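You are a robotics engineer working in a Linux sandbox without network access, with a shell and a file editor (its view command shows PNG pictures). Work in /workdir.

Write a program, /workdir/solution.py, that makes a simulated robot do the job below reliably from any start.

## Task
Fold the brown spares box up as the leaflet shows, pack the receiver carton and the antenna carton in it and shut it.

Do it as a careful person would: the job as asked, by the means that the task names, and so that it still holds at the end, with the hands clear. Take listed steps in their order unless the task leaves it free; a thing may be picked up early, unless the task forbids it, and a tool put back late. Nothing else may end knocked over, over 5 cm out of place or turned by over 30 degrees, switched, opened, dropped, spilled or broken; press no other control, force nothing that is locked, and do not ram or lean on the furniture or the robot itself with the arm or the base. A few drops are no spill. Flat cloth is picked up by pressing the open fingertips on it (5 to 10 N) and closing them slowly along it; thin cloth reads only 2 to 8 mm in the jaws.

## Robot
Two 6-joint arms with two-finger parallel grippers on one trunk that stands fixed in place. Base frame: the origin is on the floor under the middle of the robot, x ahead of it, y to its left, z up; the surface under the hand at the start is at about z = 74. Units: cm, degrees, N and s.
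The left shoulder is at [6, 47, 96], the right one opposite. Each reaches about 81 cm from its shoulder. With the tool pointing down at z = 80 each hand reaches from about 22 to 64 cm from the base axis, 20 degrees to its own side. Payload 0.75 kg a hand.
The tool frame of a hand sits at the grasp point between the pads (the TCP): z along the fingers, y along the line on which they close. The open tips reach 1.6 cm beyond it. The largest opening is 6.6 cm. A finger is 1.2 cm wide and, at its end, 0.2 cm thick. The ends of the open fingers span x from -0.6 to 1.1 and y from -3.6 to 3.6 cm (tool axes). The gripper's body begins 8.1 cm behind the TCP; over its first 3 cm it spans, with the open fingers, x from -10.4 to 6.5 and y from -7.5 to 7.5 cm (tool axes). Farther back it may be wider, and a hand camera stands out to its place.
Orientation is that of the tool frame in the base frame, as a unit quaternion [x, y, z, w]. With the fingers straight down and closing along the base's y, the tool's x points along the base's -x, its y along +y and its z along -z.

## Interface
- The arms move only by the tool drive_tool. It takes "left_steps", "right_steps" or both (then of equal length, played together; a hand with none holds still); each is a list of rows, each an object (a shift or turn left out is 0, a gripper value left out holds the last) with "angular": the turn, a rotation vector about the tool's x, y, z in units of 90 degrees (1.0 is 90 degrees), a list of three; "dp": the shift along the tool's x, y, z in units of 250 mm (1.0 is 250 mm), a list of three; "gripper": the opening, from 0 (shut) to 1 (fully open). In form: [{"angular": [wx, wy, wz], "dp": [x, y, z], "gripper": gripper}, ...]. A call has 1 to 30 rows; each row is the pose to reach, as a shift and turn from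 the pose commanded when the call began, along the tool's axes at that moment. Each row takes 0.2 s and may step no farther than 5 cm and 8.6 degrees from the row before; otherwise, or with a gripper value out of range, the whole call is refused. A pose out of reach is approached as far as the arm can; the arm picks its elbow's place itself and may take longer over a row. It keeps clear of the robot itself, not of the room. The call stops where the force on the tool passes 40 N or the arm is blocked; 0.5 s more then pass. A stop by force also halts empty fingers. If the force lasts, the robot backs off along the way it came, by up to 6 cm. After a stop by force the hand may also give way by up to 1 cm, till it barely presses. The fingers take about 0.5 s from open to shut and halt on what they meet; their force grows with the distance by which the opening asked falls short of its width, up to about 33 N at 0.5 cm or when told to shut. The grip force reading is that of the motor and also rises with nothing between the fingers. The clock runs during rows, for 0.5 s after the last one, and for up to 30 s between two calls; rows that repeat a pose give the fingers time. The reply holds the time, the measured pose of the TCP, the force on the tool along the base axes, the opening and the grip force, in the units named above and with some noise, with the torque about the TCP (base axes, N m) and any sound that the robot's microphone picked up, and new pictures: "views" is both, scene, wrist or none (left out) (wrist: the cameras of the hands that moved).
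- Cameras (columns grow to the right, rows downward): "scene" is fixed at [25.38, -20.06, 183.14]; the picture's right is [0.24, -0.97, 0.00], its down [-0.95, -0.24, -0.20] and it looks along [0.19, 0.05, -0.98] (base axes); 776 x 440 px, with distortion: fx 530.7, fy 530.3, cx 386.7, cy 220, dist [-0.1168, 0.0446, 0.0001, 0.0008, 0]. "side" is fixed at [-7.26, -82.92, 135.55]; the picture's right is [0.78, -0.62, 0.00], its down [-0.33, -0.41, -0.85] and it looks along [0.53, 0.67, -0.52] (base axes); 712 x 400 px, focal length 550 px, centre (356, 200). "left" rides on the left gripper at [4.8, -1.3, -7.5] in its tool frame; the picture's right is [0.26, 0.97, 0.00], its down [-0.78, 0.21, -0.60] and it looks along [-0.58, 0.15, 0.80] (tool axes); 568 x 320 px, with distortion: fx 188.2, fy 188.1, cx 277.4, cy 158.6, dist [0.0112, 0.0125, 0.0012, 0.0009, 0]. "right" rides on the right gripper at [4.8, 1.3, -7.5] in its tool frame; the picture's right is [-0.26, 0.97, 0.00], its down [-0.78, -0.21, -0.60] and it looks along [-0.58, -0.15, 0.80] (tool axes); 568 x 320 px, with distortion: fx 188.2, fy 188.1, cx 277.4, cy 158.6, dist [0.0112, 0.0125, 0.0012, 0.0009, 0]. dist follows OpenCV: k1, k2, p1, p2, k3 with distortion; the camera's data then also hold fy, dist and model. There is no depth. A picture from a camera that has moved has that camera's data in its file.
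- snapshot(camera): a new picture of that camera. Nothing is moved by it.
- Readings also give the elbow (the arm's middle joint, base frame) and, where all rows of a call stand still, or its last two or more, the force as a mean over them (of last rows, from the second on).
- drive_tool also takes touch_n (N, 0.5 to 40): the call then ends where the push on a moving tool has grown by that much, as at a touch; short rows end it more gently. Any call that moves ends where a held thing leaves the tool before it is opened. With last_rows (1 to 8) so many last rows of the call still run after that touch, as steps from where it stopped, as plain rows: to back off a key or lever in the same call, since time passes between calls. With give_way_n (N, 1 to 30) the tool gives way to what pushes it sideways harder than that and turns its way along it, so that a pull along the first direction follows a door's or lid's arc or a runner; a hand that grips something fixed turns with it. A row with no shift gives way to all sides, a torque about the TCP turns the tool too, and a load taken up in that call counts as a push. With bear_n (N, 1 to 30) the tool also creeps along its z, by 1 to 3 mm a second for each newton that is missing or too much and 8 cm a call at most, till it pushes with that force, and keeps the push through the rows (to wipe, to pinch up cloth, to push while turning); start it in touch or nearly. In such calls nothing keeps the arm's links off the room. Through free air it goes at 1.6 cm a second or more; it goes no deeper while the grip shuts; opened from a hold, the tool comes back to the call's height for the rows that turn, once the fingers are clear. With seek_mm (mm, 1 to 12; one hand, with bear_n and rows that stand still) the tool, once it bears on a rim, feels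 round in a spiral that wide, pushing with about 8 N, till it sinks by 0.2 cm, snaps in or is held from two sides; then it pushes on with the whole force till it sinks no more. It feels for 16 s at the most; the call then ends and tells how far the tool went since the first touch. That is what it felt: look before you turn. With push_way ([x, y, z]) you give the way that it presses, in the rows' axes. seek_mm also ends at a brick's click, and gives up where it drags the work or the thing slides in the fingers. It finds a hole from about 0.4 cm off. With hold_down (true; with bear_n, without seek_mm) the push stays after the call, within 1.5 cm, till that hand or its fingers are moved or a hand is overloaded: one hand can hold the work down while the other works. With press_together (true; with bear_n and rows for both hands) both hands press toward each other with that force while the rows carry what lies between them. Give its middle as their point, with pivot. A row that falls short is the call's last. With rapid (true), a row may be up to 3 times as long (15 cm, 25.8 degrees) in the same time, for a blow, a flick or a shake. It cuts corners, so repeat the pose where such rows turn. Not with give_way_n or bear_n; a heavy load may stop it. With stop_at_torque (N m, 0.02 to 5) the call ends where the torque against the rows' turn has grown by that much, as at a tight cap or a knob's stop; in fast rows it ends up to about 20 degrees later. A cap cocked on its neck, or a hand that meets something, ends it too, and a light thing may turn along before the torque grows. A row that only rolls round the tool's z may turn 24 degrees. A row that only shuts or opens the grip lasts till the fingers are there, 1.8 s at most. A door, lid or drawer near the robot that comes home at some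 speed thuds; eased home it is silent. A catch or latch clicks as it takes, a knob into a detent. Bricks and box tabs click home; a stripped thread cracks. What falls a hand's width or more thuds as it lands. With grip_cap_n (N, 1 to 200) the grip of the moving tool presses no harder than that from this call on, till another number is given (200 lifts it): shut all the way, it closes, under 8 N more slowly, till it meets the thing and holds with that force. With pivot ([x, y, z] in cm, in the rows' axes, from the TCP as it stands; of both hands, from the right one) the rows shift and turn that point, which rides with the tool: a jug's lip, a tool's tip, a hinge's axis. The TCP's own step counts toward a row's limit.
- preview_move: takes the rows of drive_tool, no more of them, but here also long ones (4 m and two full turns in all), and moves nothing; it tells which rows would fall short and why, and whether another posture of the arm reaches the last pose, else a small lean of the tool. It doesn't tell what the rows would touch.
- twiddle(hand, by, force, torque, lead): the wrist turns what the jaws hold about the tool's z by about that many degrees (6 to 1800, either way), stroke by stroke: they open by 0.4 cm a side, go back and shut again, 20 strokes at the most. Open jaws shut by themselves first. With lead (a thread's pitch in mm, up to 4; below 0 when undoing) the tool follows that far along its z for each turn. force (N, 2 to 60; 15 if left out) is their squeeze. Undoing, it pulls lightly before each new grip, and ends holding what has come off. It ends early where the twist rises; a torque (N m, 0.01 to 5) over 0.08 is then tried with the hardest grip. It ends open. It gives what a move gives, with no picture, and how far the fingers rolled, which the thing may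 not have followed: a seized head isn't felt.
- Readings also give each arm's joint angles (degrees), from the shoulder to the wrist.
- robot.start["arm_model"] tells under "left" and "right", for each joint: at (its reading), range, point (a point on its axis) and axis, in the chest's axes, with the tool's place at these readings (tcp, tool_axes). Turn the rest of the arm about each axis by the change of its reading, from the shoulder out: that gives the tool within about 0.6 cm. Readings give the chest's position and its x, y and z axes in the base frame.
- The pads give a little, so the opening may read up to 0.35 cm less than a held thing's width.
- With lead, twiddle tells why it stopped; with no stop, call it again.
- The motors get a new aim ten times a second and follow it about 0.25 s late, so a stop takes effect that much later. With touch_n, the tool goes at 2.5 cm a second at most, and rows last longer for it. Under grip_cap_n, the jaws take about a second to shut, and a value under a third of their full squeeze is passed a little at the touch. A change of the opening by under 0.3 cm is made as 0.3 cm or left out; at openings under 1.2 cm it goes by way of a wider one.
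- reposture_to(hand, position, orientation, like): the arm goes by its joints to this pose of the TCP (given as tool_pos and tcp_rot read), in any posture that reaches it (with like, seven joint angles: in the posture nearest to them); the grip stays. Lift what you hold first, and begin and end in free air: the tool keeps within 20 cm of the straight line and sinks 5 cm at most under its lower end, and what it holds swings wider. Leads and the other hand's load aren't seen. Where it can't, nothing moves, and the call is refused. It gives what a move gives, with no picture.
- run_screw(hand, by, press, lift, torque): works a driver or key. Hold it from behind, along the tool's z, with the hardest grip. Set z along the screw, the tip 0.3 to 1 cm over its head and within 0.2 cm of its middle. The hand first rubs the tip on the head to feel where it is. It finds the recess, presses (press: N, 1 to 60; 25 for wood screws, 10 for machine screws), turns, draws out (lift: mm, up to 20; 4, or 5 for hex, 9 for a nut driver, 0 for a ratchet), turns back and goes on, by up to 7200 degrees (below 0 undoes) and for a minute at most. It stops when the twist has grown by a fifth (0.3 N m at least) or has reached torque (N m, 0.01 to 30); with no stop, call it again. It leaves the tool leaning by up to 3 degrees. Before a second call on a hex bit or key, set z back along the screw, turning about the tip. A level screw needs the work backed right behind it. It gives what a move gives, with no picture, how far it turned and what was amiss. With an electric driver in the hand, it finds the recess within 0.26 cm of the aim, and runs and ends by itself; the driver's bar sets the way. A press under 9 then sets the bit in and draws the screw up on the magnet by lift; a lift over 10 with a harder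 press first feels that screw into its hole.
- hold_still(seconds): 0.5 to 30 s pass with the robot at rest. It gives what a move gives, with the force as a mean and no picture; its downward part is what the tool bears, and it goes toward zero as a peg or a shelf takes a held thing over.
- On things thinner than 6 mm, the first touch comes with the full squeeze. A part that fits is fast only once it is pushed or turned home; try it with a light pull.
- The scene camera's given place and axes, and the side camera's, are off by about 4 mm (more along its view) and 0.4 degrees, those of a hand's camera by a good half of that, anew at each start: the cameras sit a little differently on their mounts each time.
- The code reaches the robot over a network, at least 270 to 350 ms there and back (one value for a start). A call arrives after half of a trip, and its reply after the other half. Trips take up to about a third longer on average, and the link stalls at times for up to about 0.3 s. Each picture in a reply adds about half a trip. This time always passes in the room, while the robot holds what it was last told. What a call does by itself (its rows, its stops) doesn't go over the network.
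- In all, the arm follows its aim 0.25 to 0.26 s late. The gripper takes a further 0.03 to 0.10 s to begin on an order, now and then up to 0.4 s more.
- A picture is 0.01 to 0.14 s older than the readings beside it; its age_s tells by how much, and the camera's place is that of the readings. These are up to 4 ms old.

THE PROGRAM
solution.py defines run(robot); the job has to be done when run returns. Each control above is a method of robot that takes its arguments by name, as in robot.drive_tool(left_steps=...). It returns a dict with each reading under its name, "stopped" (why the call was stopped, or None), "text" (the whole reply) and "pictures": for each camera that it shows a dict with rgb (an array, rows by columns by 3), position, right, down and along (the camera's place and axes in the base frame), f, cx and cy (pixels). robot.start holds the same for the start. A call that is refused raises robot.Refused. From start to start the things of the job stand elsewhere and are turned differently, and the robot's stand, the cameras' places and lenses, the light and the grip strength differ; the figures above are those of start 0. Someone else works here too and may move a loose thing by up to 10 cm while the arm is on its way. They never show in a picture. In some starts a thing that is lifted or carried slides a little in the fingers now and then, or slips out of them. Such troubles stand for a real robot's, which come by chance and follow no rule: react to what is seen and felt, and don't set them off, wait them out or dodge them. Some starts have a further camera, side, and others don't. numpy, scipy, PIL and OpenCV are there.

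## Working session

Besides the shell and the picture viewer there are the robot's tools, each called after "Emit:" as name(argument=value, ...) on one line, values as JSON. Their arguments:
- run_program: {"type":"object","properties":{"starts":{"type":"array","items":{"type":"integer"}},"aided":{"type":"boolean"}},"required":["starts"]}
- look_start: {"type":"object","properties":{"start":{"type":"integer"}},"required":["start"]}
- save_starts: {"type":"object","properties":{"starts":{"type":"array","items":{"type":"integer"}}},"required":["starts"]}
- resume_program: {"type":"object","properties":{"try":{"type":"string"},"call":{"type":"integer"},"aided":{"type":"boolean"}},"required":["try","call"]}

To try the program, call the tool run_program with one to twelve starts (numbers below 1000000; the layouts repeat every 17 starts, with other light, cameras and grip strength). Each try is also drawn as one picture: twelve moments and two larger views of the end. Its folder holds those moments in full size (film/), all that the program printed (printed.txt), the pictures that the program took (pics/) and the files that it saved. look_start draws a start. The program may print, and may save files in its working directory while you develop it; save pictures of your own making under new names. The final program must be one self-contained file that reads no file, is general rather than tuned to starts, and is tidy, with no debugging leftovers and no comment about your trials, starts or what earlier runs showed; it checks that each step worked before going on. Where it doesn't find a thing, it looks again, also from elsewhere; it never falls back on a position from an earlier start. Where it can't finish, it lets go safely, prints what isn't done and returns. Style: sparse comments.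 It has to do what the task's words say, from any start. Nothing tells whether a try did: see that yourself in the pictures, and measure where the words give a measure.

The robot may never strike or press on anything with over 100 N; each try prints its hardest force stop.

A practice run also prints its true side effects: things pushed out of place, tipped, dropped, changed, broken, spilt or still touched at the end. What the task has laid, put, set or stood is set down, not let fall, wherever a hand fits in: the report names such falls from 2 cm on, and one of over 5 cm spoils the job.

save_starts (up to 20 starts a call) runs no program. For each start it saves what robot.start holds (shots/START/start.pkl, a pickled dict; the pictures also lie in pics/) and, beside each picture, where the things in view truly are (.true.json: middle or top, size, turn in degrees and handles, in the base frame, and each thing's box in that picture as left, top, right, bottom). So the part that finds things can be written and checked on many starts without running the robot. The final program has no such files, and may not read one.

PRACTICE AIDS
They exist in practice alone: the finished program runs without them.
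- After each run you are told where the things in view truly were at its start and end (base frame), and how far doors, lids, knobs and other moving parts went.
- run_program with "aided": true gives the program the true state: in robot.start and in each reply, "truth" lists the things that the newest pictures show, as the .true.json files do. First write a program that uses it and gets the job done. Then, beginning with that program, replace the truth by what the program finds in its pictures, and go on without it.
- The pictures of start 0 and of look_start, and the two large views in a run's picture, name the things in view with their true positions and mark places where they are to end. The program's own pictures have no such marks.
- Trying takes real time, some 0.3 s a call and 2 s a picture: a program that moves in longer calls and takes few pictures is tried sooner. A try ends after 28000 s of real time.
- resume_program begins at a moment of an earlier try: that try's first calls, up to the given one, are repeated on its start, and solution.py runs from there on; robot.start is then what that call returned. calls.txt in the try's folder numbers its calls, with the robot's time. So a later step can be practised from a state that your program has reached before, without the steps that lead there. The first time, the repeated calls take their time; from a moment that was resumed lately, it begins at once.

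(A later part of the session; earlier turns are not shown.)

```bash
cd /workdir && cat dev/base.py dev/kin.py dev/bot.py dev/hand.py dev/aid.py dev/state.py mk.sh rs.sh
```

```text
import numpy as np, pickle, glob, re
from scipy.spatial.transform import Rotation as Rot, Slerp
np.set_printoptions(precision=2, suppress=True, linewidth=170)
SH = {'left': np.array([6., 47, 96]), 'right': np.array([6., -47, 96])}
def unit(v):
    v = np.asarray(v, float); return v / np.linalg.norm(v)
def rz(a): return Rot.from_euler('z', a, degrees=True).as_matrix()
def rot(ax, a): return Rot.from_rotvec(unit(ax) * np.radians(a)).as_matrix()
def frame(z, y):
    z = unit(z); y = unit(np.asarray(y, float) - np.dot(y, z) * z)
    return np.column_stack([np.cross(y, z), y, z])
DOWN = frame([0, 0, -1], [0, 1, 0])
def rvec(R): return np.degrees(Rot.from_matrix(R).as_rotvec())
X, Y, Z = np.eye(3)
def sd(a): return np.sin(np.radians(a))
def cd(a): return np.cos(np.radians(a))
def td(a): return np.tan(np.radians(a))
LIM = np.array([[-175, 175], [-104, 70], [2, 178], [-175, 175], [-105, 126], [-175, 175.]])
L1, L2, L3, BEND = 30.594, 30.0, 20.0, 11.31
def rx(a): return rot([1, 0, 0], a)
def ry(a): return rot([0, 1, 0], a)
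SGN = {'left': -1, 'right': 1}
FLANGE = np.array([[0, 0, 1.], [0, 1, 0], [-1, 0, 0]])
def fk(h, q, links=False):
    s = SGN[h]; W = rz(s * q[0])
    elbow = SH[h] + W @ ry(q[1] + BEND) @ [0, 0, L1]
    F = W @ ry(q[1] + q[2] - 90); wrist = elbow + F[:, 0] * L2
    R = F @ rx(s * q[3]) @ ry(q[4]) @ rx(s * q[5]) @ FLANGE
    return (elbow, wrist) if links else (wrist + R[:, 2] * L3, R)
def ik(h, p, R):
    s = SGN[h]; d = p - R[:, 2] * L3 - SH[h]; n = np.linalg.norm(d)
    az = np.degrees(np.arctan2(d[1], d[0])); n = min(n, L1 + L2 - 1e-6)
    a = np.degrees(np.arccos((L1 ** 2 + n * n - L2 ** 2) / (2 * L1 * n)))
    b = np.degrees(np.arccos((n * n - L1 ** 2 - L2 ** 2) / (2 * L1 * L2)))
    q1 = np.degrees(np.arctan2(np.hypot(d[0], d[1]), d[2])) - a - BEND; q2 = b + BEND
    M = (rz(az) @ ry(q1 + q2 - 90)).T @ R @ FLANGE.T
    q4 = np.degrees(np.arccos(np.clip(M[0, 0], -1, 1)))
    q3 = np.degrees(np.arctan2(M[1, 0], -M[2, 0])); q5 = np.degrees(np.arctan2(M[0, 1], M[0, 2]))
    return np.array([s * az, q1, q2, s * q3, q4, s * q5])
def true_pose(h, q, error):
    """The tool's pose at these readings; error holds six joint offsets and the shift of the arm's foot."""
    p, R = fk(h, q + error[:6])
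    return p + error[6:], R
def jac(h, q):
    p, R = fk(h, q); J = np.zeros((6, 6))
    for j in range(6):
        d = np.zeros(6); d[j] = 0.01
        p2, R2 = fk(h, q + d)
        J[:3, j] = (p2 - p) / 100 / np.radians(0.01); J[3:, j] = rvec(R2 @ R.T) / 0.01
    return J
PLAY = np.array([.2, .52, .46, .25, .12, .2])
STIFF = np.array([73, 250, 220, 75, 95, 16.])
class Stopped(Exception): pass
class Bot:
    """Moves the arms in true coordinates: joint errors, play and give are allowed for."""
    def __init__(s, robot):
        s.robot = robot; s.last = dict(robot.start); s.log = []; s.sounds = []
        s.dq = {h: np.zeros(9) for h in SH}
        s.side = {h: np.zeros(6) for h in SH}
        s.cmd, s.aim = {}, {}
        for h in SH: s.settle(h)
        s.keep('start', {}, robot.start)
    def keep(s, name, args, r):
        d = {k: v for k, v in r.items() if k != 'pictures'}
        d['cams'] = {c: {k: v for k, v in p.items() if k != 'rgb'} for c, p in (r.get('pictures') or {}).items()}
        s.log.append((name, args, d, dict(s.cmd), dict(s.aim), dict(s.dq)))
    def save(s): pickle.dump(s.log, open('log.pkl', 'wb'))
    def read(s, h):
        return np.array(s.last[h + '_tool_pos'], float), Rot.from_quat(s.last[h + '_tcp_rot']).as_matrix()
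    def pose(s, h): return true_pose(h, ik(h, *s.read(h)), s.dq[h])
    def joints(s, h, p, R): return ik(h, p - s.dq[h][6:], R) - s.dq[h][:6]
    def reaches(s, h, p, R, spare=1.0):
        q = s.joints(h, p, R); p, R = fk(h, q)
        return np.linalg.norm(p - L3 * R[:, 2] - SH[h]) < 58.5 - spare and np.all((q > LIM[:, 0] + 4) & (q < LIM[:, 1] - 4))
    def settle(s, h): s.cmd[h] = s.read(h); s.aim[h] = s.pose(h) + (np.zeros(3),)
    def correct(s, h, dq):
        s.aim[h] = true_pose(h, s.joints(h, *s.aim[h][:2]), dq) + s.aim[h][2:]; s.dq[h] = dq
    def call(s, name, **kw):
        try: r = getattr(s.robot, name)(**kw)
        except s.robot.Refused as why:
            for h in SH: s.settle(h)
            raise Stopped(why)
        s.last.update(r)
        s.sounds.append(r.get('heard') or '')
        s.keep(name, kw, r)
        return r
    def heard(s, word): return any(word in str(sound) for sound in s.sounds)
    def dense(s, h, way, v, w, df):
        p0, R0, F0 = s.aim[h]; out = []
        for p, R, *more in way:
            o = more[0] if more else {}
            p = np.asarray(p, float); rv = rvec(R0.T @ R); F = np.asarray(o.get('F', (0, 0, 0)), float)
            n = o.get('n') or max(1, int(np.ceil(max(np.linalg.norm(p - p0) / o.get('v', v), np.linalg.norm(rv) / w, np.linalg.norm(F - F0) / df))))
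            for i in range(1, n + 1):
                out.append((p0 + (p - p0) * i / n, R0 @ Rot.from_rotvec(np.radians(rv) * i / n).as_matrix(), F0 + (F - F0) * i / n, o.get('g')))
            p0, R0, F0 = p, R, F
        return out
    def order(s, h, p, R, F):
        p0, R0, F0 = s.aim[h]; q0 = s.joints(h, p0, R0); q = s.joints(h, p, R); J = jac(h, q)[:3]
        dq = q - q0; dt = J.T @ (F - F0)
        s.side[h] = np.clip(s.side[h] + dq / 0.15 + np.degrees(dt / STIFF) / 0.3 * (np.abs(dq) < 0.1), -1, 1)
        s.aim[h] = (p, R, F)
        return fk(h, q + PLAY * s.side[h] + np.degrees(J.T @ F / STIFF))
    def go(s, v=3.0, w=6.0, df=4.0, hold=0, left=None, right=None, free=False, carry=False, **kw):
        P = {h: s.dense(h, way, v, w, df) for h, way in (('left', left), ('right', right)) if way}
        n = max(len(x) for x in P.values()) + hold
        for h in P: P[h] += [P[h][-1]] * (n - len(P[h]))
        k = 0
        while k < n:
            args = dict(kw)
            for h in P:
                p0, R0 = s.cmd[h]; rows = []
                for p, R, F, g in P[h][k:k + 24]:
                    p, R = s.order(h, p, R, F)
                    row = {'dp': (R0.T @ (p - p0) / 25).tolist(), 'angular': (rvec(R0.T @ R) / 90).tolist()}
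                    if g is not None: row['gripper'] = float(g)
                    rows.append(row)
                args[h + '_steps'] = rows; s.cmd[h] = (p, R)
            r = s.call('drive_tool', **args)
            odd = [l for l in r['text'].split('\n') if re.search('reach|sound|heard|click|thud', l)]
            if odd: dbg(f'  [{len(s.log) - 1}] NOTE', [l[:150] for l in odd])
            if r['stopped']:
                for h in P: s.settle(h)
                if carry or 'left the tool' not in r['stopped']: raise Stopped(r['stopped'])
                k += int(re.search(r'row (\d+)', r['stopped'] + ' row 24')[1]); dbg('  left the tool')
            else: k += 24
        for h in P:
            if free is True or free == h:
                s.cmd[h] = fk(h, ik(h, *s.cmd[h]) + 0.8 * (ik(h, *s.read(h)) - s.joints(h, *s.aim[h][:2])))
        return r
OPEN = 6.6
AHEAD, TO_FRONT, TO_LID = (0, -1), (1, 0), (-1, 0)
def lean(ax, ay, jaw=AHEAD): return frame([-td(ax), -td(ay), -1], [jaw[0], jaw[1], 0])
class Hand:
    """One hand, with places given for a fingertip (k: -1 or 1, 0 between them) in the frame of the box or another thing."""
    def __init__(s, job, h, thing=None): s.job, s.B, s.h, s.thing = job, job.B, h, thing
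    def on(s, thing): return Hand(s.job, s.h, thing)
    @property
    def w(s): return s.B.last[s.h + '_grip_width']
    @property
    def squeeze(s): return s.B.last[s.h + '_grasp_force']
    def tip(s, k=0):
        p, R = s.B.pose(s.h)
        return (s.thing or s.job.box).local(p + R @ [0.4, k * s.w / 2, 1.6])
    def at(s, P, R, k=0, w=None, grip=None, F=(0, 0, 0), **o):
        box = s.thing or s.job.box; R = box.R @ R
        if grip is not None: o['g'] = grip / OPEN
        if w is None: w = s.w if grip is None else grip
        return box.W(*P) - R @ [0.4, k * w / 2, 1.6], R, {**o, 'F': box.R @ np.array(F, float)}
    def reaches(s, P, R, spare=1.0): return s.B.reaches(s.h, *s.at(P, R)[:2], spare)
    def go(s, *way, **kw): return s.B.go(**{s.h: list(way)}, **kw)
    def travel(s, p, R, o={}, z=88):
        p0, R0, _ = s.B.aim[s.h]; up = lambda p: np.append(p[:2], max(p[2], z))
        qa, qb = ik(s.h, up(p0), R0), ik(s.h, up(p), R)
        n = int(max(np.linalg.norm(up(p) - up(p0)) / 3.5, np.abs(qb - qa).max() / 6.5)) + 1
        way = [(up(a), b, {'v': 4.4}) for a, b in (fk(s.h, q) for q in np.linspace(qa, qb, n + 1))]
        s.go((up(p0), R0), *way[:-1], (up(p), R, o), (p, R), w=7.5, hold=2, free=True)
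    def land(s, P, R, k=0, force=2):
        if s.thing is None: s.job.confirm()
        s.go(s.at(np.add(P, 1.0 * Z), R, k), v=1, hold=2, free=True)
        s.go(s.at(np.add(P, 0.6 * Z), R, k), v=.2, hold=2, free=True)
        s.go(s.at(np.add(P, -0.3 * Z), R, k), v=.4, hold=1)
        s.B.aim[s.h] = s.B.pose(s.h) + (-3 * Z,)
        s.go(s.at(s.tip(k), R, k, F=-force * Z), hold=1)
    def hold(s, P, R, w=1.5, force=15):
        s.travel(*s.at(np.add(P, 8 * Z), R, grip=w)); s.land(P, R, force=force)
    def lift(s, dz=2):
        p, R = s.B.pose(s.h); s.go((p, R), (p + dz * Z, s.B.aim[s.h][1]), v=1)
    def let_go(s):
        p, R = s.B.pose(s.h)
        if p[2] > 98: return
        s.go((p, R, {'g': 1} if s.w > 0.4 else {}), hold=4)
        s.go((p + 1.5 * Z, R), (p + 3 * Z - 5 * R[:, 2], R), v=1, grip_cap_n=200)
    def park(s):
        home = np.array([28, 42 if s.h == 'left' else -46, 102.])
        if np.linalg.norm(s.B.aim[s.h][0] - home) < 1: return
        if s.B.aim[s.h][2].any(): s.lift()
        s.travel(home, DOWN)
SHORT = {'right side': ('side', 1), 'left side': ('side', -1), 'right front ear': ('ear', 1, -1), 'right back ear': ('ear', 1, 1), 'left front ear': ('ear', -1, -1), 'left back ear': ('ear', -1, 1),
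         'front wall': 'front', 'wall top': 'top', 'inner wall': 'inner', 'back wall': 'back', 'lid': 'lid', 'right lid wing': ('wing', 1), 'left lid wing': ('wing', -1), 'lid flap': 'flap'}
def nick(k): return k[:3] if isinstance(k, str) else k[0][0].upper() + 'NF'[k[1] < 0] + ('' if len(k) < 3 else 'bf'[k[2] < 0])
def true_state(r):
    T = {t['name']: t for t in r.get('truth', [])}
    return T.get('brown spares box'), {SHORT[n[17:]]: t['now'] for n, t in T.items() if 'now' in t and n[17:] in SHORT}, T
STATE = None; LAST = None; STEPMAP = {}
def dbg(*a):
    with open('dbg.txt', 'a') as f: print(*a, file=f)
def tell(J, tag=''):
    b, f, _ = true_state(J.B.last); e = ''
    if b:
        d = J.box.R.T @ (np.array(b['centre']) - J.box.c); e = f"({b['centre'][0]},{b['centre'][1]},{b['yaw'] % 360:.0f}) d({d[0]:.1f},{d[1]:.1f},{(b['yaw'] - J.box.yaw + 180) % 360 - 180:.0f})" + (f" t{b['tilt']}" if b['tilt'] else '')
    dbg(f'[{len(J.B.log)-1}]', tag, '|', e, ' '.join(f'{nick(k)}={f[k]:.0f}' for k in SHORT.values() if abs(f.get(k, 0)) > 1.5))
def peek(J, cam, tag=''):
    if not J.box or not J.B.last.get('truth'): return
    J.B.call('snapshot', camera=cam); J.B.log[-1][2]['box'] = vars(J.box.folded({})); tell(J, tag)
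def stash(J, i):
    J.B.log[-1][2]['state'] = pickle.dumps((J.B.cmd, J.B.aim, J.B.dq, J.B.side, J.eyes.error, J.box and vars(J.box), J.edge, {k: vars(c) for k, c in J.cartons.items()}, i))
def unstash(J):
    if not STATE: return 0
    i, state, last = STATE; J.B.log *= i + 1; J.B.last.update(last)
    J.B.cmd, J.B.aim, J.B.dq, J.B.side, J.eyes.error, b, J.edge, cs, i = pickle.loads(state); J.box = Blank(**b); J.cartons = {k: Blank(**c) for k, c in cs.items()}
    if len(J.B.dq['left']) == 6:
        for h in SH: J.B.dq[h] = np.append(J.B.dq[h], [0, 0, 0]); J.eyes.error[h] = np.append(J.eyes.error[h], [0, 0, 0])
    if J.box.fold.get('front', 0) > 45: J.B.sounds.append('click')
    return i if len(STEPMAP) == 0 else STEPMAP[i]
STATE = 343, b'\x80\x04\x95f\x07\x00\x00\x00\x00\x00\x00(}\x94(\x8c\x04left\x94\x8c\x16numpy._core.multiarray\x94\x8c\x0c_reconstruct\x94\x93\x94\x8c\x05numpy\x94\x8c\x07ndarray\x94\x93\x94K\x00\x85\x94C\x01b\x94\x87\x94R\x94(K\x01K\x03\x85\x94h\x05\x8c\x05dtype\x94\x93\x94\x8c\x02f8\x94\x89\x88\x87\x94R\x94(K\x03\x8c\x01<\x94NNNJ\xff\xff\xff\xffJ\xff\xff\xff\xffK\x00t\x94b\x89C\x18\x82\x01\xe7\xbd"r:@b\xdf>\x07\xbd\xcdD@\x7f\x08\xf4Y)|Y@\x94t\x94bh\x04h\x07K\x00\x85\x94h\t\x87\x94R\x94(K\x01K\x03K\x03\x86\x94h\x11\x89CH\xb8|\x0e\xa9\x9c\xd3\xef\xbf\x99!F\xb9\x1b\x19\xb6\xbf\xa6n\xe3\xf9|\xa9\xad\xbf\xa1\xcf9\xf8\x84\xa5\xb4\xbf\xd7\xa4mo\xf6\xc0\xef?\x19\xdf\xbe~\xfb\x0c\xb8\xbf\xdb@O\xb3\x00\xcb\xb0?\xba\x0b\xd1Fi\xb9\xb6\xbf\x9e\xb7\xca\x83\xf2\xcd\xef\xbf\x94t\x94b\x86\x94\x8c\x05right\x94h\x04h\x07K\x00\x85\x94h\t\x87\x94R\x94(K\x01K\x03\x85\x94h\x11\x89C\x18 C\x91\x83\'\xdc;@`\x802\x07{1G\xc0\xe2\xb1#\x92\xdezY@\x94t\x94bh\x04h\x07K\x00\x85\x94h\t\x87\x94R\x94(K\x01K\x03K\x03\x86\x94h\x11\x89CH\x8fQ\x9d\xd8\xd9\xfd\xef\xbfBU\x95\xf0[\xe4\x96\xbfQ\xb8O\x9f\x15it?\x8c\xff\x0b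;6\x0b\x97\xbf\xb3ek1\xbb\xf9\xef?\xd3;>\x113a\xa0\xbf&\x90_Z(wq\xbf6x\xb8$\xccn\xa0\xbf\xbf\x14\xa7\x7f\xb4\xfb\xef\xbf\x94t\x94b\x86\x94u}\x94(h\x01h\x04h\x07K\x00\x85\x94h\t\x87\x94R\x94(K\x01K\x03\x85\x94h\x11\x89C\x18\x00\x00\x00\x00\x00\x00<@\x00\x00\x00\x00\x00\x00E@\x00\x00\x00\x00\x00\x80Y@\x94t\x94bh\x04h\x07K\x00\x85\x94h\t\x87\x94R\x94(K\x01K\x03K\x03\x86\x94h\x11\x89CH\x01\x00\x00\x00\x00\x00\xf0\xbf*\xda\xf9\xa1\xb6\xc9`\xbc\x00*\x12\xae\x1a\xf7K\xbc(\xda\xf9\xa1\xb6\xc9`<\x00\x00\x00\x00\x00\x00\xf0?\xe0\x8c\x7f\x10\xf9T?\xbc\x00)\x12\xae\x1a\xf7K\xbc\xc0\x8c\x7f\x10\xf9T?<\x00\x00\x00\x00\x00\x00\xf0\xbf\x94t\x94bh\x04h\x07K\x00\x85\x94h\t\x87\x94R\x94(K\x01K\x03\x85\x94h\x11\x89C\x18\x00\x00\x00\x00\x00\x00\x00\x00\x00\x00\x00\x00\x00\x00\x00\x00\x00\x00\x00\x00\x00\x00\x00\x00\x94t\x94b\x87\x94h\x1dh\x04h\x07K\x00\x85\x94h\t\x87\x94R\x94(K\x01K\x03\x85\x94h\x11\x89C\x18\x00\x00\x00\x00\x00\x00<@\x00\x00\x00\x00\x00\x00G\xc0\x00\x00\x00\x00\x00\x80Y@\x94t\x94bh\x04h\x07K\x00\x85\x94h\t\x87\x94R\x94(K\x01K\x03K\x03\x86\x94h\x11\x89CH\x01\x00\x00\x00\x00\x00\xf0\xbf\xb0\xcf\xa7\x1b\x14\xbcS<\xd0\xaeq\x1e\xb1\'d<\xc0\xcf\xa7\x1b\x14\xbcS\xbc\x00\x00\x00\x00\x00\x00\xf0?\xc0D\xa8\x1f\x9e\xbb\x00<\xe2\xaeq\x1e\xb1\'d<\xebD\xa8\x1f\x9e\xbb\x00\xbc\x01\x00\x00\x00\x00\x00\xf0\xbf\x94t\x94bh\x04h\x07K\x00\x85\x94h\t\x87\x94R\x94(K\x01K\x03\x85\x94h\x11\x89C\x18\x00\x00\x00\x00\x00\x00\x00\x00\x00\x00\x00\x00\x00\x00\x00\x00\x00\x00\x00\x00\x00\x00\x00\x00\x94t\x94b\x87\x94u}\x94(h\x01h\x04h\x07K\x00\x85\x94h\t\x87\x94R\x94(K\x01K\x06\x85\x94h\x11\x89C0NK\xa8\xfe\x9ba\x05@|\xb3\xb2\x1aH,\xa7\xbf\'\x02\xb2\xccX\xeep?\x98\xbdX\xe9vZ\x15\xc0\x06\xe8\xcc\xcdc\xc8\x06\xc0\xff\xd4\xc9\xdaEr\xf1\xbf\x94t\x94bh\x1dh\x04h\x07K\x00\x85\x94h\t\x87\x94R\x94(K\x01K\x06\x85\x94h\x11\x89C0Li\xfa\x0fK\x98\xf2\xbf\xde-\xe1\x08_\xd4\xca\xbftU\xda\xec\xbc\xaf\xc7?\nn\xc0(\xc8\xce\xff?,\x11\xfa\xd7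,\xea\xc0?\xbch\xe6b\xa3P\xc4\xbf\x94t\x94bu}\x94(h\x01h\x04h\x07K\x00\x85\x94h\t\x87\x94R\x94(K\x01K\x06\x85\x94h\x11\x89C0\x00\x00\x00\x00\x00\x00\xf0\xbfU\xfe\xff\xff\xff\xff\xef\xbf\xab\xfc\xff\xff\xff\xff\xef?\x00\x00\x00\x00\x00\x00\xf0\xbf\x00\x00\x00\x00\x00\x00\xf0?\xc0\xfe\xff\xff\xff\xff\xef?\x94t\x94bh\x1dh\x04h\x07K\x00\x85\x94h\t\x87\x94R\x94(K\x01K\x06\x85\x94h\x11\x89C0\xe5\xff\xff\xff\xff\xff\xef\xbf\x00\x00\x00\x00\x00\x00\xf0\xbf\x00\x00\x00\x00\x00\x00\xf0?\x00\x00\x00\x00\x00\x00\xf0\xbf\x00\x00\x00\x00\x00\x00\xf0?\x00\x00\x00\x00\x00\x00\xf0\xbf\x94t\x94bu}\x94(\x8c\x05scene\x94h\x04h\x07K\x00\x85\x94h\t\x87\x94R\x94(K\x01K\x06\x85\x94h\x11\x89C0\xcd\xd4L\x8d\xbe\xae\xb1?\xfa\xffS\x1cH\xd6\x9a?\xbd\x81\xbcwY\x0b\xe4\xbf`\x83Q\xd68\xd3\xd5\xbf@\xcd\x0bt2\xf5\xc1\xbf\x92 \x99\x10L\x9e\xd3?\x94t\x94bh\x01h\x04h\x07K\x00\x85\x94h\t\x87\x94R\x94(K\x01K\x0c\x85\x94h\x11\x89C`+\xc5E\x10d\x83\xcf?V\xa0L\x90\xca\x1a\xbf\xbf\x17\x01\xd6\xcf\xa2\x07\xd2\xbfM\xef\xc4l\\\x83\xc4?\xf8\x8aaY#\x91\xcb\xbf\x95h:\x06\x19\x05\x8f?NK\xa8\xfe\x9ba\x05@|\xb3\xb2\x1aH,\xa7\xbf\'\x02\xb2\xccX\xeep?\x98\xbdX\xe9vZ\x15\xc0\x06\xe8\xcc\xcdc\xc8\x06\xc0\xff\xd4\xc9\xdaEr\xf1\xbf\x94t\x94bh\x1dh\x04h\x07K\x00\x85\x94h\t\x87\x94R\x94(K\x01K\x0c\x85\x94h\x11\x89C`Eo\x13\x1e\x94\xa5\x9b\xbf\x1d\x84\xea\xaa0k\xbf?Y\x93\x04\xafE\x89\xca\xbff\x02p&\x04\x00\x9b?[\xd9\x12f\x9c\x8f\xad\xbf\xe7\xca\x02\xca\xf9\xcd\x92\xbfLi\xfa\x0fK\x98\xf2\xbf\xde-\xe1\x08_\xd4\xca\xbftU\xda\xec\xbc\xaf\xc7?\nn\xc0(\xc8\xce\xff?,\x11\xfa\xd7,\xea\xc0?\xbch\xe6b\xa3P\xc4\xbf\x94t\x94bu}\x94(\x8c\x01x\x94h\x02\x8c\x06scalar\x94\x93\x94h\x11C\x08\xcc \xb1f\xeckC@\x94\x86\x94R\x94\x8c\x01y\x94h\x83h\x11C\x08\xce\xebJ<z\x84\xf6\xbf\x94\x86\x94R\x94\x8c\x03yaw\x94h\x83h\x11C\x08\x03\x1dE\x0bt\x19f@\x94\x86\x94R\x94\x8c\x04fold\x94}\x94(\x8c\x04side\x94J\xff\xff\xff\xff\x86\x94KLh\x91K\x01\x86\x94KL\x8c\x05inner\x94K\x12\x8c\x03ear\x94K\x01K\x01\x87\x94G@S\xe8\xf5\xc2\x8f\\)h\x95J\xff\xff\xff\xffK\x01\x87\x94G@S\xe8\xf5\xc2\x8f\\)h\x95K\x01J\xff\xff\xff\xff\x87\x94G@S\xe8\xf5\xc2\x8f\\)h\x95J\xff\xff\xff\xffJ\xff\xff\xff\xff\x87\x94G@S\xe8\xf5\xc2\x8f\\)uuh\x83h\x11C\x08\x00\x00\x00\x00\x00\xc0<@\x94\x86\x94R\x94}\x94(\x8c\x08receiver\x94}\x94(h\x81h\x83h\x11C\x08\x00\x00\x00\x00\x00\xe0B@\x94\x86\x94R\x94h\x87K2h\x8bK\xb4h\x8f}\x94u\x8c\x07antenna\x94}\x94(h\x81h\x83h\x11C\x08\x00\x00\x00\x00\x0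0\xe0B@\x94\x86\x94R\x94h\x87K(h\x8bK\xb4h\x8f}\x94uuK\x0bt\x94.', {'left_tool_pos': [26.62, 41.44, 101.9], 'left_tcp_rot': [-0.04, 0.998, -0.049, -0.03], 'left_wrist_force': [2.4, -0.4, 0.0], 'left_ft_torque': [-0.07, -0.03, -0.06], 'left_grip_width': 0.0, 'left_grasp_force': 24.0, 'left_joint angles': [9.2, -25.9, 0.0, 123.3, 6.3, 85.0, 13.1], 'left_elbow': [-1.61, 48.2, 125.6], 'right_tool_pos': [28.13, -46.2, 101.94], 'right_tcp_rot': [-0.011, 1.0, -0.013, 0.003], 'right_wrist_force': [5.4, 1.7, 2.3], 'right_ft_torque': [0.08, -0.09, -0.1], 'right_grip_width': 1.49, 'right_grasp_force': 0.0, 'right_joint angles': [3.4, -25.8, 0.0, 122.9, -1.6, 82.7, 2.3], 'right_elbow': [-1.71, -47.5, 125.62], 'left_mean force': [3.24, -0.91, 1.1], 'right_mean force': [4.84, 0.97, 2.17]}
LAST = None
#!/bin/sh
cd /workdir/dev; cat base.py kin.py bot.py vis.py eyes.py shade.py cart.py hand.py aid.py > lib.py; cat lib.py "$@" > ../solution.py
#!/bin/sh
# rs.sh RUN CALL : solution resuming at the step stashed at that call
cd /workdir; python3 - "$1" "$2" <<'PY'
import sys,glob,pickle
L=pickle.load(open(sorted(glob.glob('/workdir/runs/%s*/log.pkl'%sys.argv[1]))[0],'rb')); i=int(sys.argv[2]); last={}
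for e in L[:i+1]: last.update({k:v for k,v in e[2].items() if k.startswith(('left_','right_'))})
open('/workdir/dev/state.py','w').write(f"STATE = {i}, {L[i][2]['state']!r}, {last!r}\n")
PY
echo "LAST = ${3:-None}" >> dev/state.py; ./mk.sh state.py job.py; python3 -c "import solution"
```

```bash
cd /workdir && cat dev/vis.py dev/eyes.py dev/shade.py dev/cart.py
```

```text
import cv2
from scipy.ndimage import map_coordinates
TABLE, CARD = 74.0, 0.3
def mirror(poly, u, v=1): return [(u * x, v * y) for x, y in poly]
def band(w0, y0, w1, y1): return [(w0, y0), (w1, y1), (-w1, y1), (-w0, y0)]
# Flat blank: name -> (parent, outline); an outline's last and first corner span its crease.
PANELS = {'base': (None, band(8.15, -8.7, 8.15, 8.65)),
          'front': ('base', band(8.15, -8.7, 8.15, -14.38)), 'top': ('front', band(7.75, -14.38, 7.75, -15.1)),
          'inner': ('top', band(7.75, -15.1, 7.5, -20.6)), 'back': ('base', band(8.15, 8.65, 8.15, 14.36)),
          'lid': ('back', band(7.7, 14.36, 7.7, 30.7)), 'flap': ('lid', band(7.2, 30.7, 6.1, 35.6))}
for u in (1, -1):
    PANELS['side', u] = 'base', mirror([(8.15, -8.35), (13.85, -8.35), (13.85, 8.35), (8.15, 8.35)], u)
    PANELS['wing', u] = 'lid', mirror([(7.7, 15.1), (9.7, 16.2), (11.4, 18.3), (12.6, 20.4), (12.6, 28.1), (7.7, 29.9)], u)
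    for v in (1, -1):
        PANELS['ear', u, v] = ('side', u), mirror([(8.45, 8.35), (8.45, 14.3), (12.7, 14.3), (13.65, 12.3), (13.65, 8.35)], u, v)
def rim(poly):
    """Per edge of a convex outline: start, end and outward normal."""
    a = np.array([(*c, 0.) for c in poly]); b = np.roll(a, -1, 0)
    n = np.cross(b - a, Z); n /= np.linalg.norm(n, axis=1)[:, None]
    return a, b, n * np.sign(np.sum(n * (a - a.mean(0)), 1))[:, None]
RIMS = {k: rim(poly) for k, (_, poly) in PANELS.items()}
def covers(k, Q, margin=0):
    a, _, n = RIMS[k]
    return np.all(Q @ n.T - np.sum(a * n, 1) < margin, -1)
def rim_points(k, step=0.6):
    """Place, direction and outward normal of points round a panel."""
    out = []
    for a, b, n in zip(*RIMS[k]):
        m = int(np.linalg.norm(b - a) / step)
        P = a + (b - a) * ((np.arange(m) + 0.5) / max(m, 1))[:, None]
        if k == 'inner' and n[1] < -0.9: P[(abs(P[:, 0]) > 2.9) & (abs(P[:, 0]) < 6), 1] -= 0.3
        out += [(p, unit(b - a), n) for p in P]
    return np.array(out).reshape(-1, 3, 3)
BORDERS = {k: rim_points(k) for k in PANELS}
class Blank:
    """The box's place on the table and the angles of its creases."""
    def __init__(s, x, y, yaw, fold=None): s.x, s.y, s.yaw, s.fold = x, y, yaw, dict(fold or {})
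    @property
    def c(s): return np.array([s.x, s.y, TABLE])
    @property
    def R(s): return rz(s.yaw)
    def W(s, *p): return s.c + s.R @ np.array(p, float)
    def local(s, P): return s.R.T @ (P - s.c)
    def folded(s, fold): return Blank(s.x, s.y, s.yaw, {**s.fold, **fold})
    def frames(s):
        F = {'base': (s.R, s.c + CARD / 2 * Z)}
        for k, (parent, _) in PANELS.items():
            if parent:
                a, _, n = RIMS[k]; R, t = F[parent]
                H = rot(np.cross(Z, n[-1]), s.fold.get(k, 0))
                F[k] = R @ H, t + R @ (a[0] - H @ a[0])
        return F
    def depth(s, eye, P, F, skip=None):
        """For the rays from the eye through P: the nearest panel's distance, with P at 1."""
        best = np.full(len(P), np.inf)
        for k, (R, t) in F.items():
            if k == skip: continue
            e, d = R.T @ (eye - t), (P - eye) @ R
            m = -e[2] / np.where(abs(d[:, 2]) < 1e-9, 1e-9, d[:, 2])
            best = np.where((m > 0) & (m < best) & covers(k, e + m[:, None] * d), m, best)
        return best
    def outline(s, eye):
        """Points (panel, flat place, along, outward) of the edges that are seen against the table."""
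        F = s.frames(); out = []
        for k in PANELS:
            R, t = F[k]; P, T, N = BORDERS[k].transpose(1, 0, 2)
            ray = P - R.T @ (eye - t); side = np.cross(ray, T)
            side *= np.sign(np.sum(side * N, 1))[:, None] / np.linalg.norm(side, axis=1)[:, None]
            P = P + np.sign(side[:, 2:]) * Z * CARD / 2
            seen = np.all([np.isinf(s.depth(eye, (P + d * side) @ R.T + t, F, k)) for d in (0.1, 0.6)], 0)
            out += [(k, P[seen], T[seen], side[seen])]
        return out
    def place(s, edges):
        F = s.frames()
        return [np.vstack([e[i] @ F[e[0]][0].T + (F[e[0]][1] if i == 1 else 0) for e in edges]) for i in (1, 2, 3)]
class View:
    def __init__(s, pic):
        s.rgb = np.asarray(pic['rgb'])[..., :3].astype(np.float32)
        s.p = np.array(pic['position'], float)
        s.R = Rot.from_matrix(np.column_stack([pic['right'], pic['down'], pic['along']])).as_matrix()
        s.f = np.array([pic['f'], pic.get('fy', pic['f'])]); s.c = np.array([pic['cx'], pic['cy']])
        s.dist = np.zeros(5) if pic.get('dist') is None else np.array(pic['dist'], float)
        s.lum = np.log(cv2.GaussianBlur(s.rgb[..., 0] + s.rgb[..., 1], (0, 0), 0.7) + 20)
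        s.dim = np.percentile(s.lum, 75) - 0.95
    def project(s, P, p=None, R=None):
        Q = (P - (s.p if p is None else p)) @ (s.R if R is None else R)
        z = np.maximum(Q[..., 2], 0.3 * np.linalg.norm(Q, axis=-1)); x, y = Q[..., 0] / z, Q[..., 1] / z
        k1, k2, p1, p2, k3 = s.dist; r = x * x + y * y; k = 1 + r * (k1 + r * (k2 + r * k3))
        x, y = x * k + 2 * p1 * x * y + p2 * (r + 2 * x * x), y * k + p1 * (r + 2 * y * y) + 2 * p2 * x * y
        return np.stack([x, y], -1) * s.f + s.c
    def sample(s, img, uv):
        return map_coordinates(img, [uv[..., 1], uv[..., 0]], order=1, cval=np.nan)
    def normals(s, P, T, N):
        uv = s.project(P); t = s.project(P + 0.05 * T) - uv; t /= np.linalg.norm(t, axis=1)[:, None] + 1e-9
        n = t[:, ::-1] * [1, -1]
        return uv, t, n * np.sign(np.sum(n * (s.project(P + 0.05 * N) - uv), 1))[:, None]
    def find_edges(s, P, T, N, reach):
        """Where the picture steps from card to brighter table near each point: pixel, normal, found."""
        uv, t, n = s.normals(P, T, N); d = np.arange(-reach - 3, reach + 3.1, 0.5)
        line = uv[:, None] + d[:, None] * n[:, None]
        L = np.mean([s.sample(s.lum, line + a * t[:, None]) for a in (-1.5, 0, 1.5)], 0)
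        rise = np.nan_to_num(L[:, 8:-4] - L[:, 4:-8]); lo, hi = L[:, :-12], L[:, 12:]
        rise[~((hi - lo > 0.02) & (lo > s.dim))] = 0
        i = np.clip(np.argmax(np.minimum(rise, 0.25) + 0.1 * rise - 0.03 * abs(d[6:-6]) / reach, 1), 1, rise.shape[1] - 2)
        a, b, c = (rise[np.arange(len(i)), i + j] for j in (-1, 0, 1))
        shift = d[6:-6][i] + 0.25 * np.clip((a - c) / np.minimum(a - 2 * b + c, -1e-6), -2, 2)
        return uv + shift[:, None] * n, n, (b > 0.035) & (a > 0) & (c > 0)
def solve(residual, x, prior, scale, rounds=4):
    """Robust Gauss-Newton; prior holds each unknown's spread about zero."""
    for _ in range(rounds):
        r = residual(x); J = np.column_stack([(residual(x + 1e-3 * e) - r) / 1e-3 for e in np.eye(len(x))])
        w = 1 / (1 + (r / scale) ** 2) ** 2
        x = x - np.linalg.solve(J.T @ (J * w[:, None]) + np.diag(1 / prior ** 2), J.T @ (w * r) + x / prior ** 2)
    return x, residual(x)
def turn(v): return Rot.from_rotvec(np.radians(v)).as_matrix()
def aim_camera(view, box, search=8):
    """Corrects the view's pose till the known blank lies where it is seen; returns the points that fit."""
    P, T, N = box.place(box.outline(view.p)); R0 = view.R
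    if search:
        blur = cv2.GaussianBlur(view.lum, (0, 0), 2); best = -1
        uv, t, n = view.normals(P, T, N)
        for a in np.arange(-search, search + 0.1, 1):
            for b in np.arange(-search, search + 0.1, 1):
                for c in (-search / 2, 0, search / 2):
                    R = R0 @ turn([a, b, c]); uv = view.project(P, R=R)
                    step = np.nan_to_num(view.sample(blur, uv + 3 * n) - view.sample(blur, uv - 3 * n))
                    score = np.sum(np.clip(step, -0.12, 0.12) * (abs(step) < 0.6))
                    if score > best: best, view.R = score, R
    for reach in (8, 6, 4, 3, 2):
        P, T, N = box.place(box.outline(view.p))
        uv, n, ok = view.find_edges(P, T, N, reach); P, uv, n = P[ok], uv[ok], n[ok]
        x, r = solve(lambda x: np.sum((view.project(P, view.p + x[:3], view.R @ turn(x[3:])) - uv) * n, 1),
                     np.zeros(6), np.array([1, 1, 1, 3, 3, 3.]), reach / 2)
        view.p, view.R = view.p + x[:3], view.R @ turn(x[3:])
    ok = abs(r) < 1.2
    return P[ok], uv[ok], n[ok], r[ok]
STEP = 0.25
GRID = np.stack(np.meshgrid(np.arange(0, 85, STEP), np.arange(-70, 65, STEP), TABLE, indexing='ij'), -1)[:, :, 0]
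def cell(P): return (np.asarray(P)[..., :2] - GRID[0, 0, :2]) / STEP
class Map:
    """A picture laid out on the table's plane, in colours relative to the wood's."""
    def __init__(s, view, height=0):
        uv = view.project(GRID + height * Z).astype(np.float32)
        rgb = cv2.remap(cv2.GaussianBlur(view.rgb, (0, 0), 0.7), uv[..., 0], uv[..., 1], cv2.INTER_LINEAR)
        s.seen = rgb.sum(-1) > 0; L = np.log(rgb + 8)
        C = np.stack([np.log(rgb[..., 0] + rgb[..., 1] + 20), L[..., 0] - L[..., 1], L[..., 1] - L[..., 2]], -1)
        pool = C[s.seen & (abs(GRID[..., 0] - 42) < 12) & (abs(GRID[..., 1]) < 50)]
        s.lum, s.red, s.yellow = (C - np.median(pool[pool[:, 0] >= np.percentile(pool[:, 0], 65)], 0)).transpose(2, 0, 1)
        s.warm = s.seen & (abs(s.red) < 0.2) & (abs(s.yellow) < 0.2) & (s.lum > -0.8)
SPREAD = {'scene': [.4] * 6, 'left': [.2] * 3 + [.25] * 3 + [1.5, .4, .4, 3, 3, 3] + [1, 1, .5]}
SPREAD['right'] = SPREAD['left']
class Eyes:
    """The cameras, with the errors of their mounts and of the arms' joints."""
    def __init__(s, bot):
        s.bot = bot; s.error = {c: np.zeros(len(p)) for c, p in SPREAD.items()}; s.marks = []; s.places = []
    def placed(s, v, e):
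        if v.cam == 'scene': return v.given[0] + e[:3], v.given[1] @ turn(e[3:])
        p, R = true_pose(v.cam, v.q, e[6:])
        return p + R @ (v.given[0] + e[:3]), R @ turn(e[3:6]) @ v.given[1]
    def take(s, cam):
        v = View(s.bot.call('snapshot', camera=cam)['pictures'][cam]); v.cam = cam; v.given = v.p, v.R
        if cam != 'scene':
            p, R = s.bot.read(cam); v.q = ik(cam, p, R); v.given = R.T @ (v.p - p), R.T @ v.R
        v.p, v.R = s.placed(v, s.error[cam])
        return v
    def calibrate(s, views, box):
        """Fits the errors to these views of the flat blank, and to earlier ones; returns the blank's place."""
        marks = []; s.places.append([box.x, box.y, box.yaw]); i = len(s.places) - 1
        for v in views:
            P, uv, n, r = aim_camera(v, box, 0 if v.cam == 'scene' else 3 if s.error[v.cam].any() else 8)
            if len(r) > 45: marks.append((v, i, (P - box.c) @ box.R, uv, n))
        s.adjust(s.marks + marks, 6)
        box = Blank(*s.places[i]); marks = []
        for v in views:
            v.p, v.R = s.placed(v, s.error[v.cam])
            P, T, N = box.place(box.outline(v.p)); uv, n, ok = v.find_edges(P, T, N, 3)
            marks.append((v, i, (P[ok] - box.c) @ box.R, uv[ok], n[ok]))
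        s.marks += marks; r = s.adjust(s.marks, 1.2)
        for h in SH: s.bot.correct(h, s.error[h][6:])
        dbg('calibrated', [len(m[2]) for m in marks], np.mean(abs(r) < 1).round(2), s.error['left'][6:], s.error['right'][6:])
        return Blank(*s.places[i])
    def adjust(s, marks, scale):
        def unpack(x): return dict(zip(SPREAD, np.split(x[:36], [6, 21]))), start + x[36:].reshape(-1, 3)
        def residual(x):
            error, places = unpack(x); out = []
            for v, i, P, uv, n in marks:
                b = Blank(*places[i])
                out.append(np.sum((v.project(P @ b.R.T + b.c, *s.placed(v, error[v.cam])) - uv) * n, 1))
            return np.concatenate(out) / 2
        start = np.array(s.places)
        x, r = solve(residual, np.concatenate([*s.error.values(), 0 * start.ravel()]),
                     np.concatenate([*SPREAD.values(), 3 + 0 * start.ravel()]), scale / 2, 6)
        s.error, places = unpack(x); s.places = list(places)
        return 2 * r
RAYS = GRID + np.random.default_rng(0).uniform(-0.5, 0.5, GRID.shape) * [STEP, STEP, 0]
CUT = {k: ~np.any([covers(j, (a + b) / 2 + 0.05 * n, 0.01) for j in PANELS], 0) for k, (a, b, n) in RIMS.items()}
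def render(box, eye, ground):
    """Draws the box's brightness (log, relative to the table) over the ground, on the table's grid as seen from the eye."""
    tone = ground.copy(); nearest = np.full(tone.shape, np.inf)
    for k, (R, t) in box.frames().items():
        a, _, n = RIMS[k]; C = a @ R.T + t - eye
        C = cell(eye + C * (TABLE - eye[2]) / np.minimum(C[:, 2:], -1)).astype(int)
        part = tuple(map(slice, np.maximum(C.min(0) - 3, 0), np.maximum(C.max(0) + 5, 0)))
        N = np.vstack([Z, -Z, n]) @ R.T; rate = (RAYS[part] - eye) @ N.T
        m = (np.r_[CARD / 2, CARD / 2, np.sum(a * n, 1)] + N @ (t - eye)) / rate
        enter = np.where(rate < 0, m, 0); depth = enter.max(-1)
        hit = (depth < np.where(rate > 0, m, np.inf).min(-1)) & (depth < nearest[part])
        shade = np.where(np.r_[0, 0, CUT[k]], -0.45, -0.23 - 0.65 * np.clip(1 - N[:, 2], 0, 1) ** 1.7)
        nearest[part][hit] = depth[hit]; tone[part][hit] = shade[enter.argmax(-1)[hit]]
    return tone
def slopes(tone, blur):
    tone = cv2.GaussianBlur(tone, (0, 0), blur); G = cv2.merge([cv2.Sobel(tone, -1, 1, 0), cv2.Sobel(tone, -1, 0, 1)]) / 8
    return G / (np.hypot(G[..., :1], G[..., 1:]) + 0.1)
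def summit(a, b, c): return np.clip((a - c) / min(2 * (a - 2 * b + c), -1e-9), -1, 1)
def table_edge(view):
    M = Map(view); bare = np.mean(M.warm & (M.lum > -0.4), 1)[:140]
    return GRID[np.argmax(bare[6:] - bare[:-6]) + 3, 0, 0]
class Sight:
    """A picture of the table, to be matched with drawings of the box."""
    def __init__(s, view, edge):
        M = Map(view); s.view = view; s.ground = np.float32(-1.2 * (GRID[..., 0] < edge))
        hand = cv2.dilate(np.uint8(~M.seen | ((M.red < -0.12) | (M.yellow < -0.2)) & (s.ground == 0)), np.ones((7, 7)))
        s.clear = np.float32(hand == 0)[..., None]; s.off_edge = np.float32(abs(GRID[..., :1] - edge) > 1.6)
        s.slopes = slopes(np.float32(M.lum), 0.5) * s.clear * s.off_edge
    def drawn(s, box): return slopes(render(box, s.view.p, s.ground), 0.95) * s.off_edge
    def shifted(s, box, reach):
        """The best match (1 is perfect) of the box within reach of its place, and that place."""
        G = s.drawn(box); x, y, w, h = cv2.boundingRect(np.uint8(G.any(-1))); r = int(reach / STEP)
        near = cv2.copyMakeBorder(s.slopes, r, r, r, r, cv2.BORDER_CONSTANT)[y:y + h + 2 * r, x:x + w + 2 * r]
        S = cv2.matchTemplate(near, G[y:y + h, x:x + w], cv2.TM_CCORR) / np.sum(G * G)
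        i, j = np.add(np.unravel_index(np.argmax(S[1:-1, 1:-1]), (2 * r - 1,) * 2), 1)
        return S[i, j], box.x + (i - r + summit(*S[i - 1:i + 2, j])) * STEP, box.y + (j - r + summit(*S[i, j - 1:j + 2])) * STEP, box.yaw
    def find(s, box, reach, turn):
        for reach, turn, step in (reach, turn, 2), (1.5, 2.4, 0.8), (0.8, 0.6, 0.2):
            score, *place = max(s.shifted(Blank(box.x, box.y, box.yaw + a, box.fold), reach) for a in np.arange(-turn, turn + 0.01, step))
            box = Blank(*place, box.fold)
        return box, score
    def misfit(s, box): return np.sum((s.drawn(box) * s.clear - s.slopes) ** 2)
def likeliest(sights, box, folds, inertia=0):
    """The box with the one of these folds that fits the pictures best; it stays as it is unless that fits better by inertia."""
    boxes = [box] + [box.folded(fold) for fold in folds]
    return boxes[np.argmin([sum(sight.misfit(b) for sight in sights) - inertia * (b is box) for b in boxes])]
CARTONS = {'receiver': (9.2, 5.2), 'antenna': (12.0, 4.2)}
THICK = 1.6
IN_REACH = np.linalg.norm(GRID[..., :2] - SH['left'][:2], axis=-1) < 72
def search_carton(view, name, near=None, reach=14):
    """The carton's place, found by its colour and size, and how well it matches (1 is perfect)."""
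    M = Map(view, THICK / 2)
    if name == 'antenna':
        glare = np.clip((-M.red - 0.02) / 0.04, 0, 0.8) * (M.lum > -0.15) * (M.yellow > -0.32)
        tint = np.maximum(glare, np.clip((M.yellow - M.red - 0.06) / 0.1, 0, 1) * (M.red < 0.06) * (M.lum > -1))
    else: tint = np.clip((-M.yellow - M.red - 0.12) / 0.15, 0, 1) * (M.lum - M.yellow - M.red > -0.4)
    tint, clutter = (cv2.GaussianBlur(a.astype(np.float32), (0, 0), 1.2) for a in (tint * M.seen, np.maximum(tint, ~M.warm)))
    allowed = IN_REACH if near is None else np.linalg.norm(GRID - near.c, axis=-1) < reach
    Q = np.stack(np.mgrid[-34:35, -34:35, :1], -1)[:, :, 0] * STEP; found = []
    for yaw in range(0, 180, 3):
        out = np.max(abs(Q @ rz(yaw))[..., :2] - np.divide(CARTONS[name], 2), -1)
        inside, ring = np.clip(0.5 - out / STEP, 0, 1), np.clip(0.5 - (abs(out - 0.8) - 0.6) / STEP, 0, 1)
        S = allowed * (cv2.filter2D(tint, -1, inside / inside.sum()) - cv2.filter2D(clutter, -1, ring / ring.sum()))
        i = np.unravel_index(np.argmax(S), S.shape); found.append((S[i], *GRID[i][:2], yaw))
    score, x, y, yaw = max(found)
    return Blank(x, y, yaw), score
```

```bash
cd /workdir && ./mk.sh job.py && python3 -c "import solution"
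```

```text
(no output)
```

Emit:
run_program(starts=[0], aided=true)

```text
start 0: the program ran to its end; ended at 140 s after 67 calls; force stops 0; side effects: antenna carton is still touched; picture: runs/051_start0/film.png
truly, at the start (base frame, cm): brown spares box middle [45.5, -20.2, 74.1], turned -155.0 degrees; receiver carton middle [38.3, 13.6, 74.8], turned 153.0 degrees; brown spares box inside top [45.6, -20.3, 74.3], turned -155.0 degrees; antenna carton middle [53.7, 14.5, 74.8], turned 139.0 degrees; brown spares box right side middle [35.5, -24.8, 74.1], turned to -0.0 degrees (shut 90.0, open 0.0); brown spares box right front ear middle [30.7, -14.6, 74.1], turned to -0.0 degrees (shut 90.0, open 0.0); brown spares box right back ear middle [40.3, -35.0, 74.1], turned to 0.0 degrees (shut 90.0, open 0.0); brown spares box front wall middle [40.6, -9.7, 74.1], turned to -0.0 degrees (shut 90.0, open 0.0); brown spares box wall top middle [39.2, -6.8, 74.1], turned to -0.0 degrees (shut 90.0, open 0.0); brown spares box back wall middle [50.4, -30.6, 74.1], turned to -0.0 degrees (shut 90.0, open 0.0); brown spares box inner wall middle [37.9, -4.0, 74.1], turned to -0.0 degrees (shut 90.0, open 0.0); brown spares box left side middle [55.5, -15.5, 74.1], turned to -0.0 degrees (shut 90.0, open 0.0); brown spares box left front ear middle [50.7, -5.3, 74.1], turned to -0.0 degrees (shut 90.0, open 0.0); brown spares box left back ear middle [60.2, -25.7, 74.1], turned to 0.0 degrees (shut 90.0, open 0.0); brown spares box right lid wing middle [46.2, -45.1, 74.1], turned to 0.0 degrees (shut 90.0, open 0.0); brown spares box lid middle [55.0, -40.6, 74.1], turned to 0.0 degrees (shut 90.0, open 0.0)
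truly, at the end (base frame, cm): brown spares box middle [45.5, -20.2, 74.1], turned -155.0 degrees; receiver carton middle [36.5, 53.1, 74.8], turned -180.0 degrees; brown spares box inside top [45.6, -20.3, 74.3], turned -155.0 degrees; antenna carton middle [48.6, 17.8, 74.8], turned 139.0 degrees; grey cell spacer middle [59.0, 33.5, 75.0], turned -90.0 degrees; brown spares box left front ear middle [50.7, -5.3, 74.1], turned to -0.0 degrees (shut 90.0, open 0.0); blue pack lid middle [67.7, 33.5, 75.7], turned -90.0 degrees; brown spares box inner wall middle [37.9, -4.0, 74.1], turned to -0.0 degrees (shut 90.0, open 0.0); brown spares box wall top middle [39.2, -6.8, 74.1], turned to -0.0 degrees (shut 90.0, open 0.0); brown spares box front wall middle [40.6, -9.7, 74.1], turned to -0.0 degrees (shut 90.0, open 0.0); orange fuse middle [74.7, 34.5, 75.9], turned -90.0 degrees; brown spares box right back ear middle [40.3, -35.0, 74.1], turned to 0.0 degrees (shut 90.0, open 0.0); brown spares box right lid wing middle [46.2, -45.1, 74.1], turned to 0.0 degrees (shut 90.0, open 0.0); brown spares box left side middle [55.5, -15.5, 74.1], turned to -0.0 degrees (shut 90.0, open 0.0); gold thumb nut middle [69.2, 45.8, 74.6], turned -90.0 degrees; cell holder middle [61.0, 52.0, 79.4], turned -90.0 degrees
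truly, parts that move: brown spares box right side turns from 90 (shut) to 0 (open) degrees: -0 at the start, -0 to -0 on the way, -0 at the end; brown spares box right front ear turns from 90 (shut) to 0 (open) degrees: -0 at the start, -0 to -0 on the way, -0 at the end; brown spares box right back ear turns from 90 (shut) to 0 (open) degrees: 0 at the start, 0 to 0 on the way, 0 at the end; brown spares box front wall turns from 90 (shut) to 0 (open) degrees: -0 at the start, -0 to -0 on the way, -0 at the end; brown spares box wall top turns from 90 (shut) to 0 (open) degrees: -0 at the start, -0 to -0 on the way, -0 at the end; brown spares box back wall turns from 90 (shut) to 0 (open) degrees: -0 at the start, -0 to -0 on the way, -0 at the end; brown spares box inner wall turns from 90 (shut) to 0 (open) degrees: -0 at the start, -0 to -0 on the way, -0 at the end; brown spares box left side turns from 90 (shut) to 0 (open) degrees: -0 at the start, -0 to -0 on the way, -0 at the end
Trouble (put the antenna carton aside): row 1 steps farther than a row can; nothing moved
Trouble (put the antenna carton aside): row 1 steps farther than a row can; nothing moved
Trouble (put the antenna carton aside): row 1 steps farther than a row can; nothing moved
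Trouble (put the antenna carton aside): row 1 steps farther than a row can; nothing moved
Not done: put the antenna carton aside, lay the blank square, learn the arms' errors, fold the far side up, fold the near side up, start the inner wall, fold the back ears in, fold the front ears in, roll the front wall over, fold the back wall up, fold the far wing in, fold the near wing in, fold the flap in, pack the receiver carton, pack the antenna carton, shut the lid
The hands could not be parked: row 1 steps farther than a row can; nothing moved
```

```bash
cd /workdir && cat runs/051_start0/dbg.txt; tail -30 runs/051_start0/calls.txt | cut -c1-200
```

```text
== [0] find the blank
[3] look 0.68  | (45.5,-20.2,205) d(-0.2,-0.1,-0) 
== [3] learn the arms' errors
[32] look 0.70  | (45.5,-20.2,205) d(-0.2,-0.1,-0) 
calibrated [258, 109, 107, 82, 105, 91, 48, 12, 101, 191, 138] 0.91 [ 1.12  0.12  0.02 -2.82 -4.71  2.48 -1.28 -0.11 -0.1 ] [ 0.12 -0.03 -0.03 -0.73 -0.06 -3.27  0.25 -0.06 -0.1 ]
  edge 28.5 dense [ 0.04 -0.06  0.  ]
[33] calibrated | (45.5,-20.2,205) d(0.2,-0.2,-0) 
== [33] put the receiver carton aside
[34] scene receiver 38.8 13.5 153 0.85
[36] hover receiver 39.0 13.2 153 0.84 ([38.3, 13.6, 74.8], 153.0)
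[40] gripped 5.05 15.2 [ 0.06 -0.05  0.47] | (45.5,-20.2,205) d(0.2,-0.2,-0) 
[47] down 5.05 15.7 [-0.04  0.09  0.34] | (45.5,-20.2,205) d(0.2,-0.2,-0) 
== [50] put the antenna carton aside
[52] scene antenna 54.2 14.5 141 0.71
  [58] NOTE ["left hand out of reach, approached as far as the arm can: row 7 (row 7: the arm can't take that pose from this posture; short by 1.1 cm and 5.0 degree"]
!! [58] row 1 steps farther than a row can; nothing moved
[59]  | (45.5,-20.2,205) d(0.2,-0.2,-0) 
!! [59] row 1 steps farther than a row can; nothing moved
[60]  | (45.5,-20.2,205) d(0.2,-0.2,-0) 
!! [60] row 1 steps farther than a row can; nothing moved
[61]  | (45.5,-20.2,205) d(0.2,-0.2,-0) 
!! [61] row 1 steps farther than a row can; nothing moved
[62]  | (45.5,-20.2,205) d(0.2,-0.2,-0) 
33 82.8 s snapshot
34 86.0 s snapshot
35 91.2 s drive_tool
36 91.4 s snapshot
37 95.0 s drive_tool
38 96.8 s drive_tool
39 99.7 s drive_tool
40 99.9 s snapshot
41 101.5 s drive_tool
42 103.7 s drive_tool
43 105.1 s drive_tool
44 109.5 s drive_tool
45 111.2 s drive_tool
46 112.8 s drive_tool
47 113.1 s snapshot
48 114.8 s drive_tool
49 116.2 s drive_tool
50 118.0 s drive_tool
51 121.2 s drive_tool
52 121.5 s snapshot
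53 127.1 s drive_tool
54 129.7 s drive_tool
55 131.3 s drive_tool
56 132.9 s drive_tool
57 134.1 s drive_tool
58 136.6 s drive_tool
59 137.2 s snapshot
60 138.0 s snapshot
61 138.7 s snapshot
62 139.5 s snapshot
```

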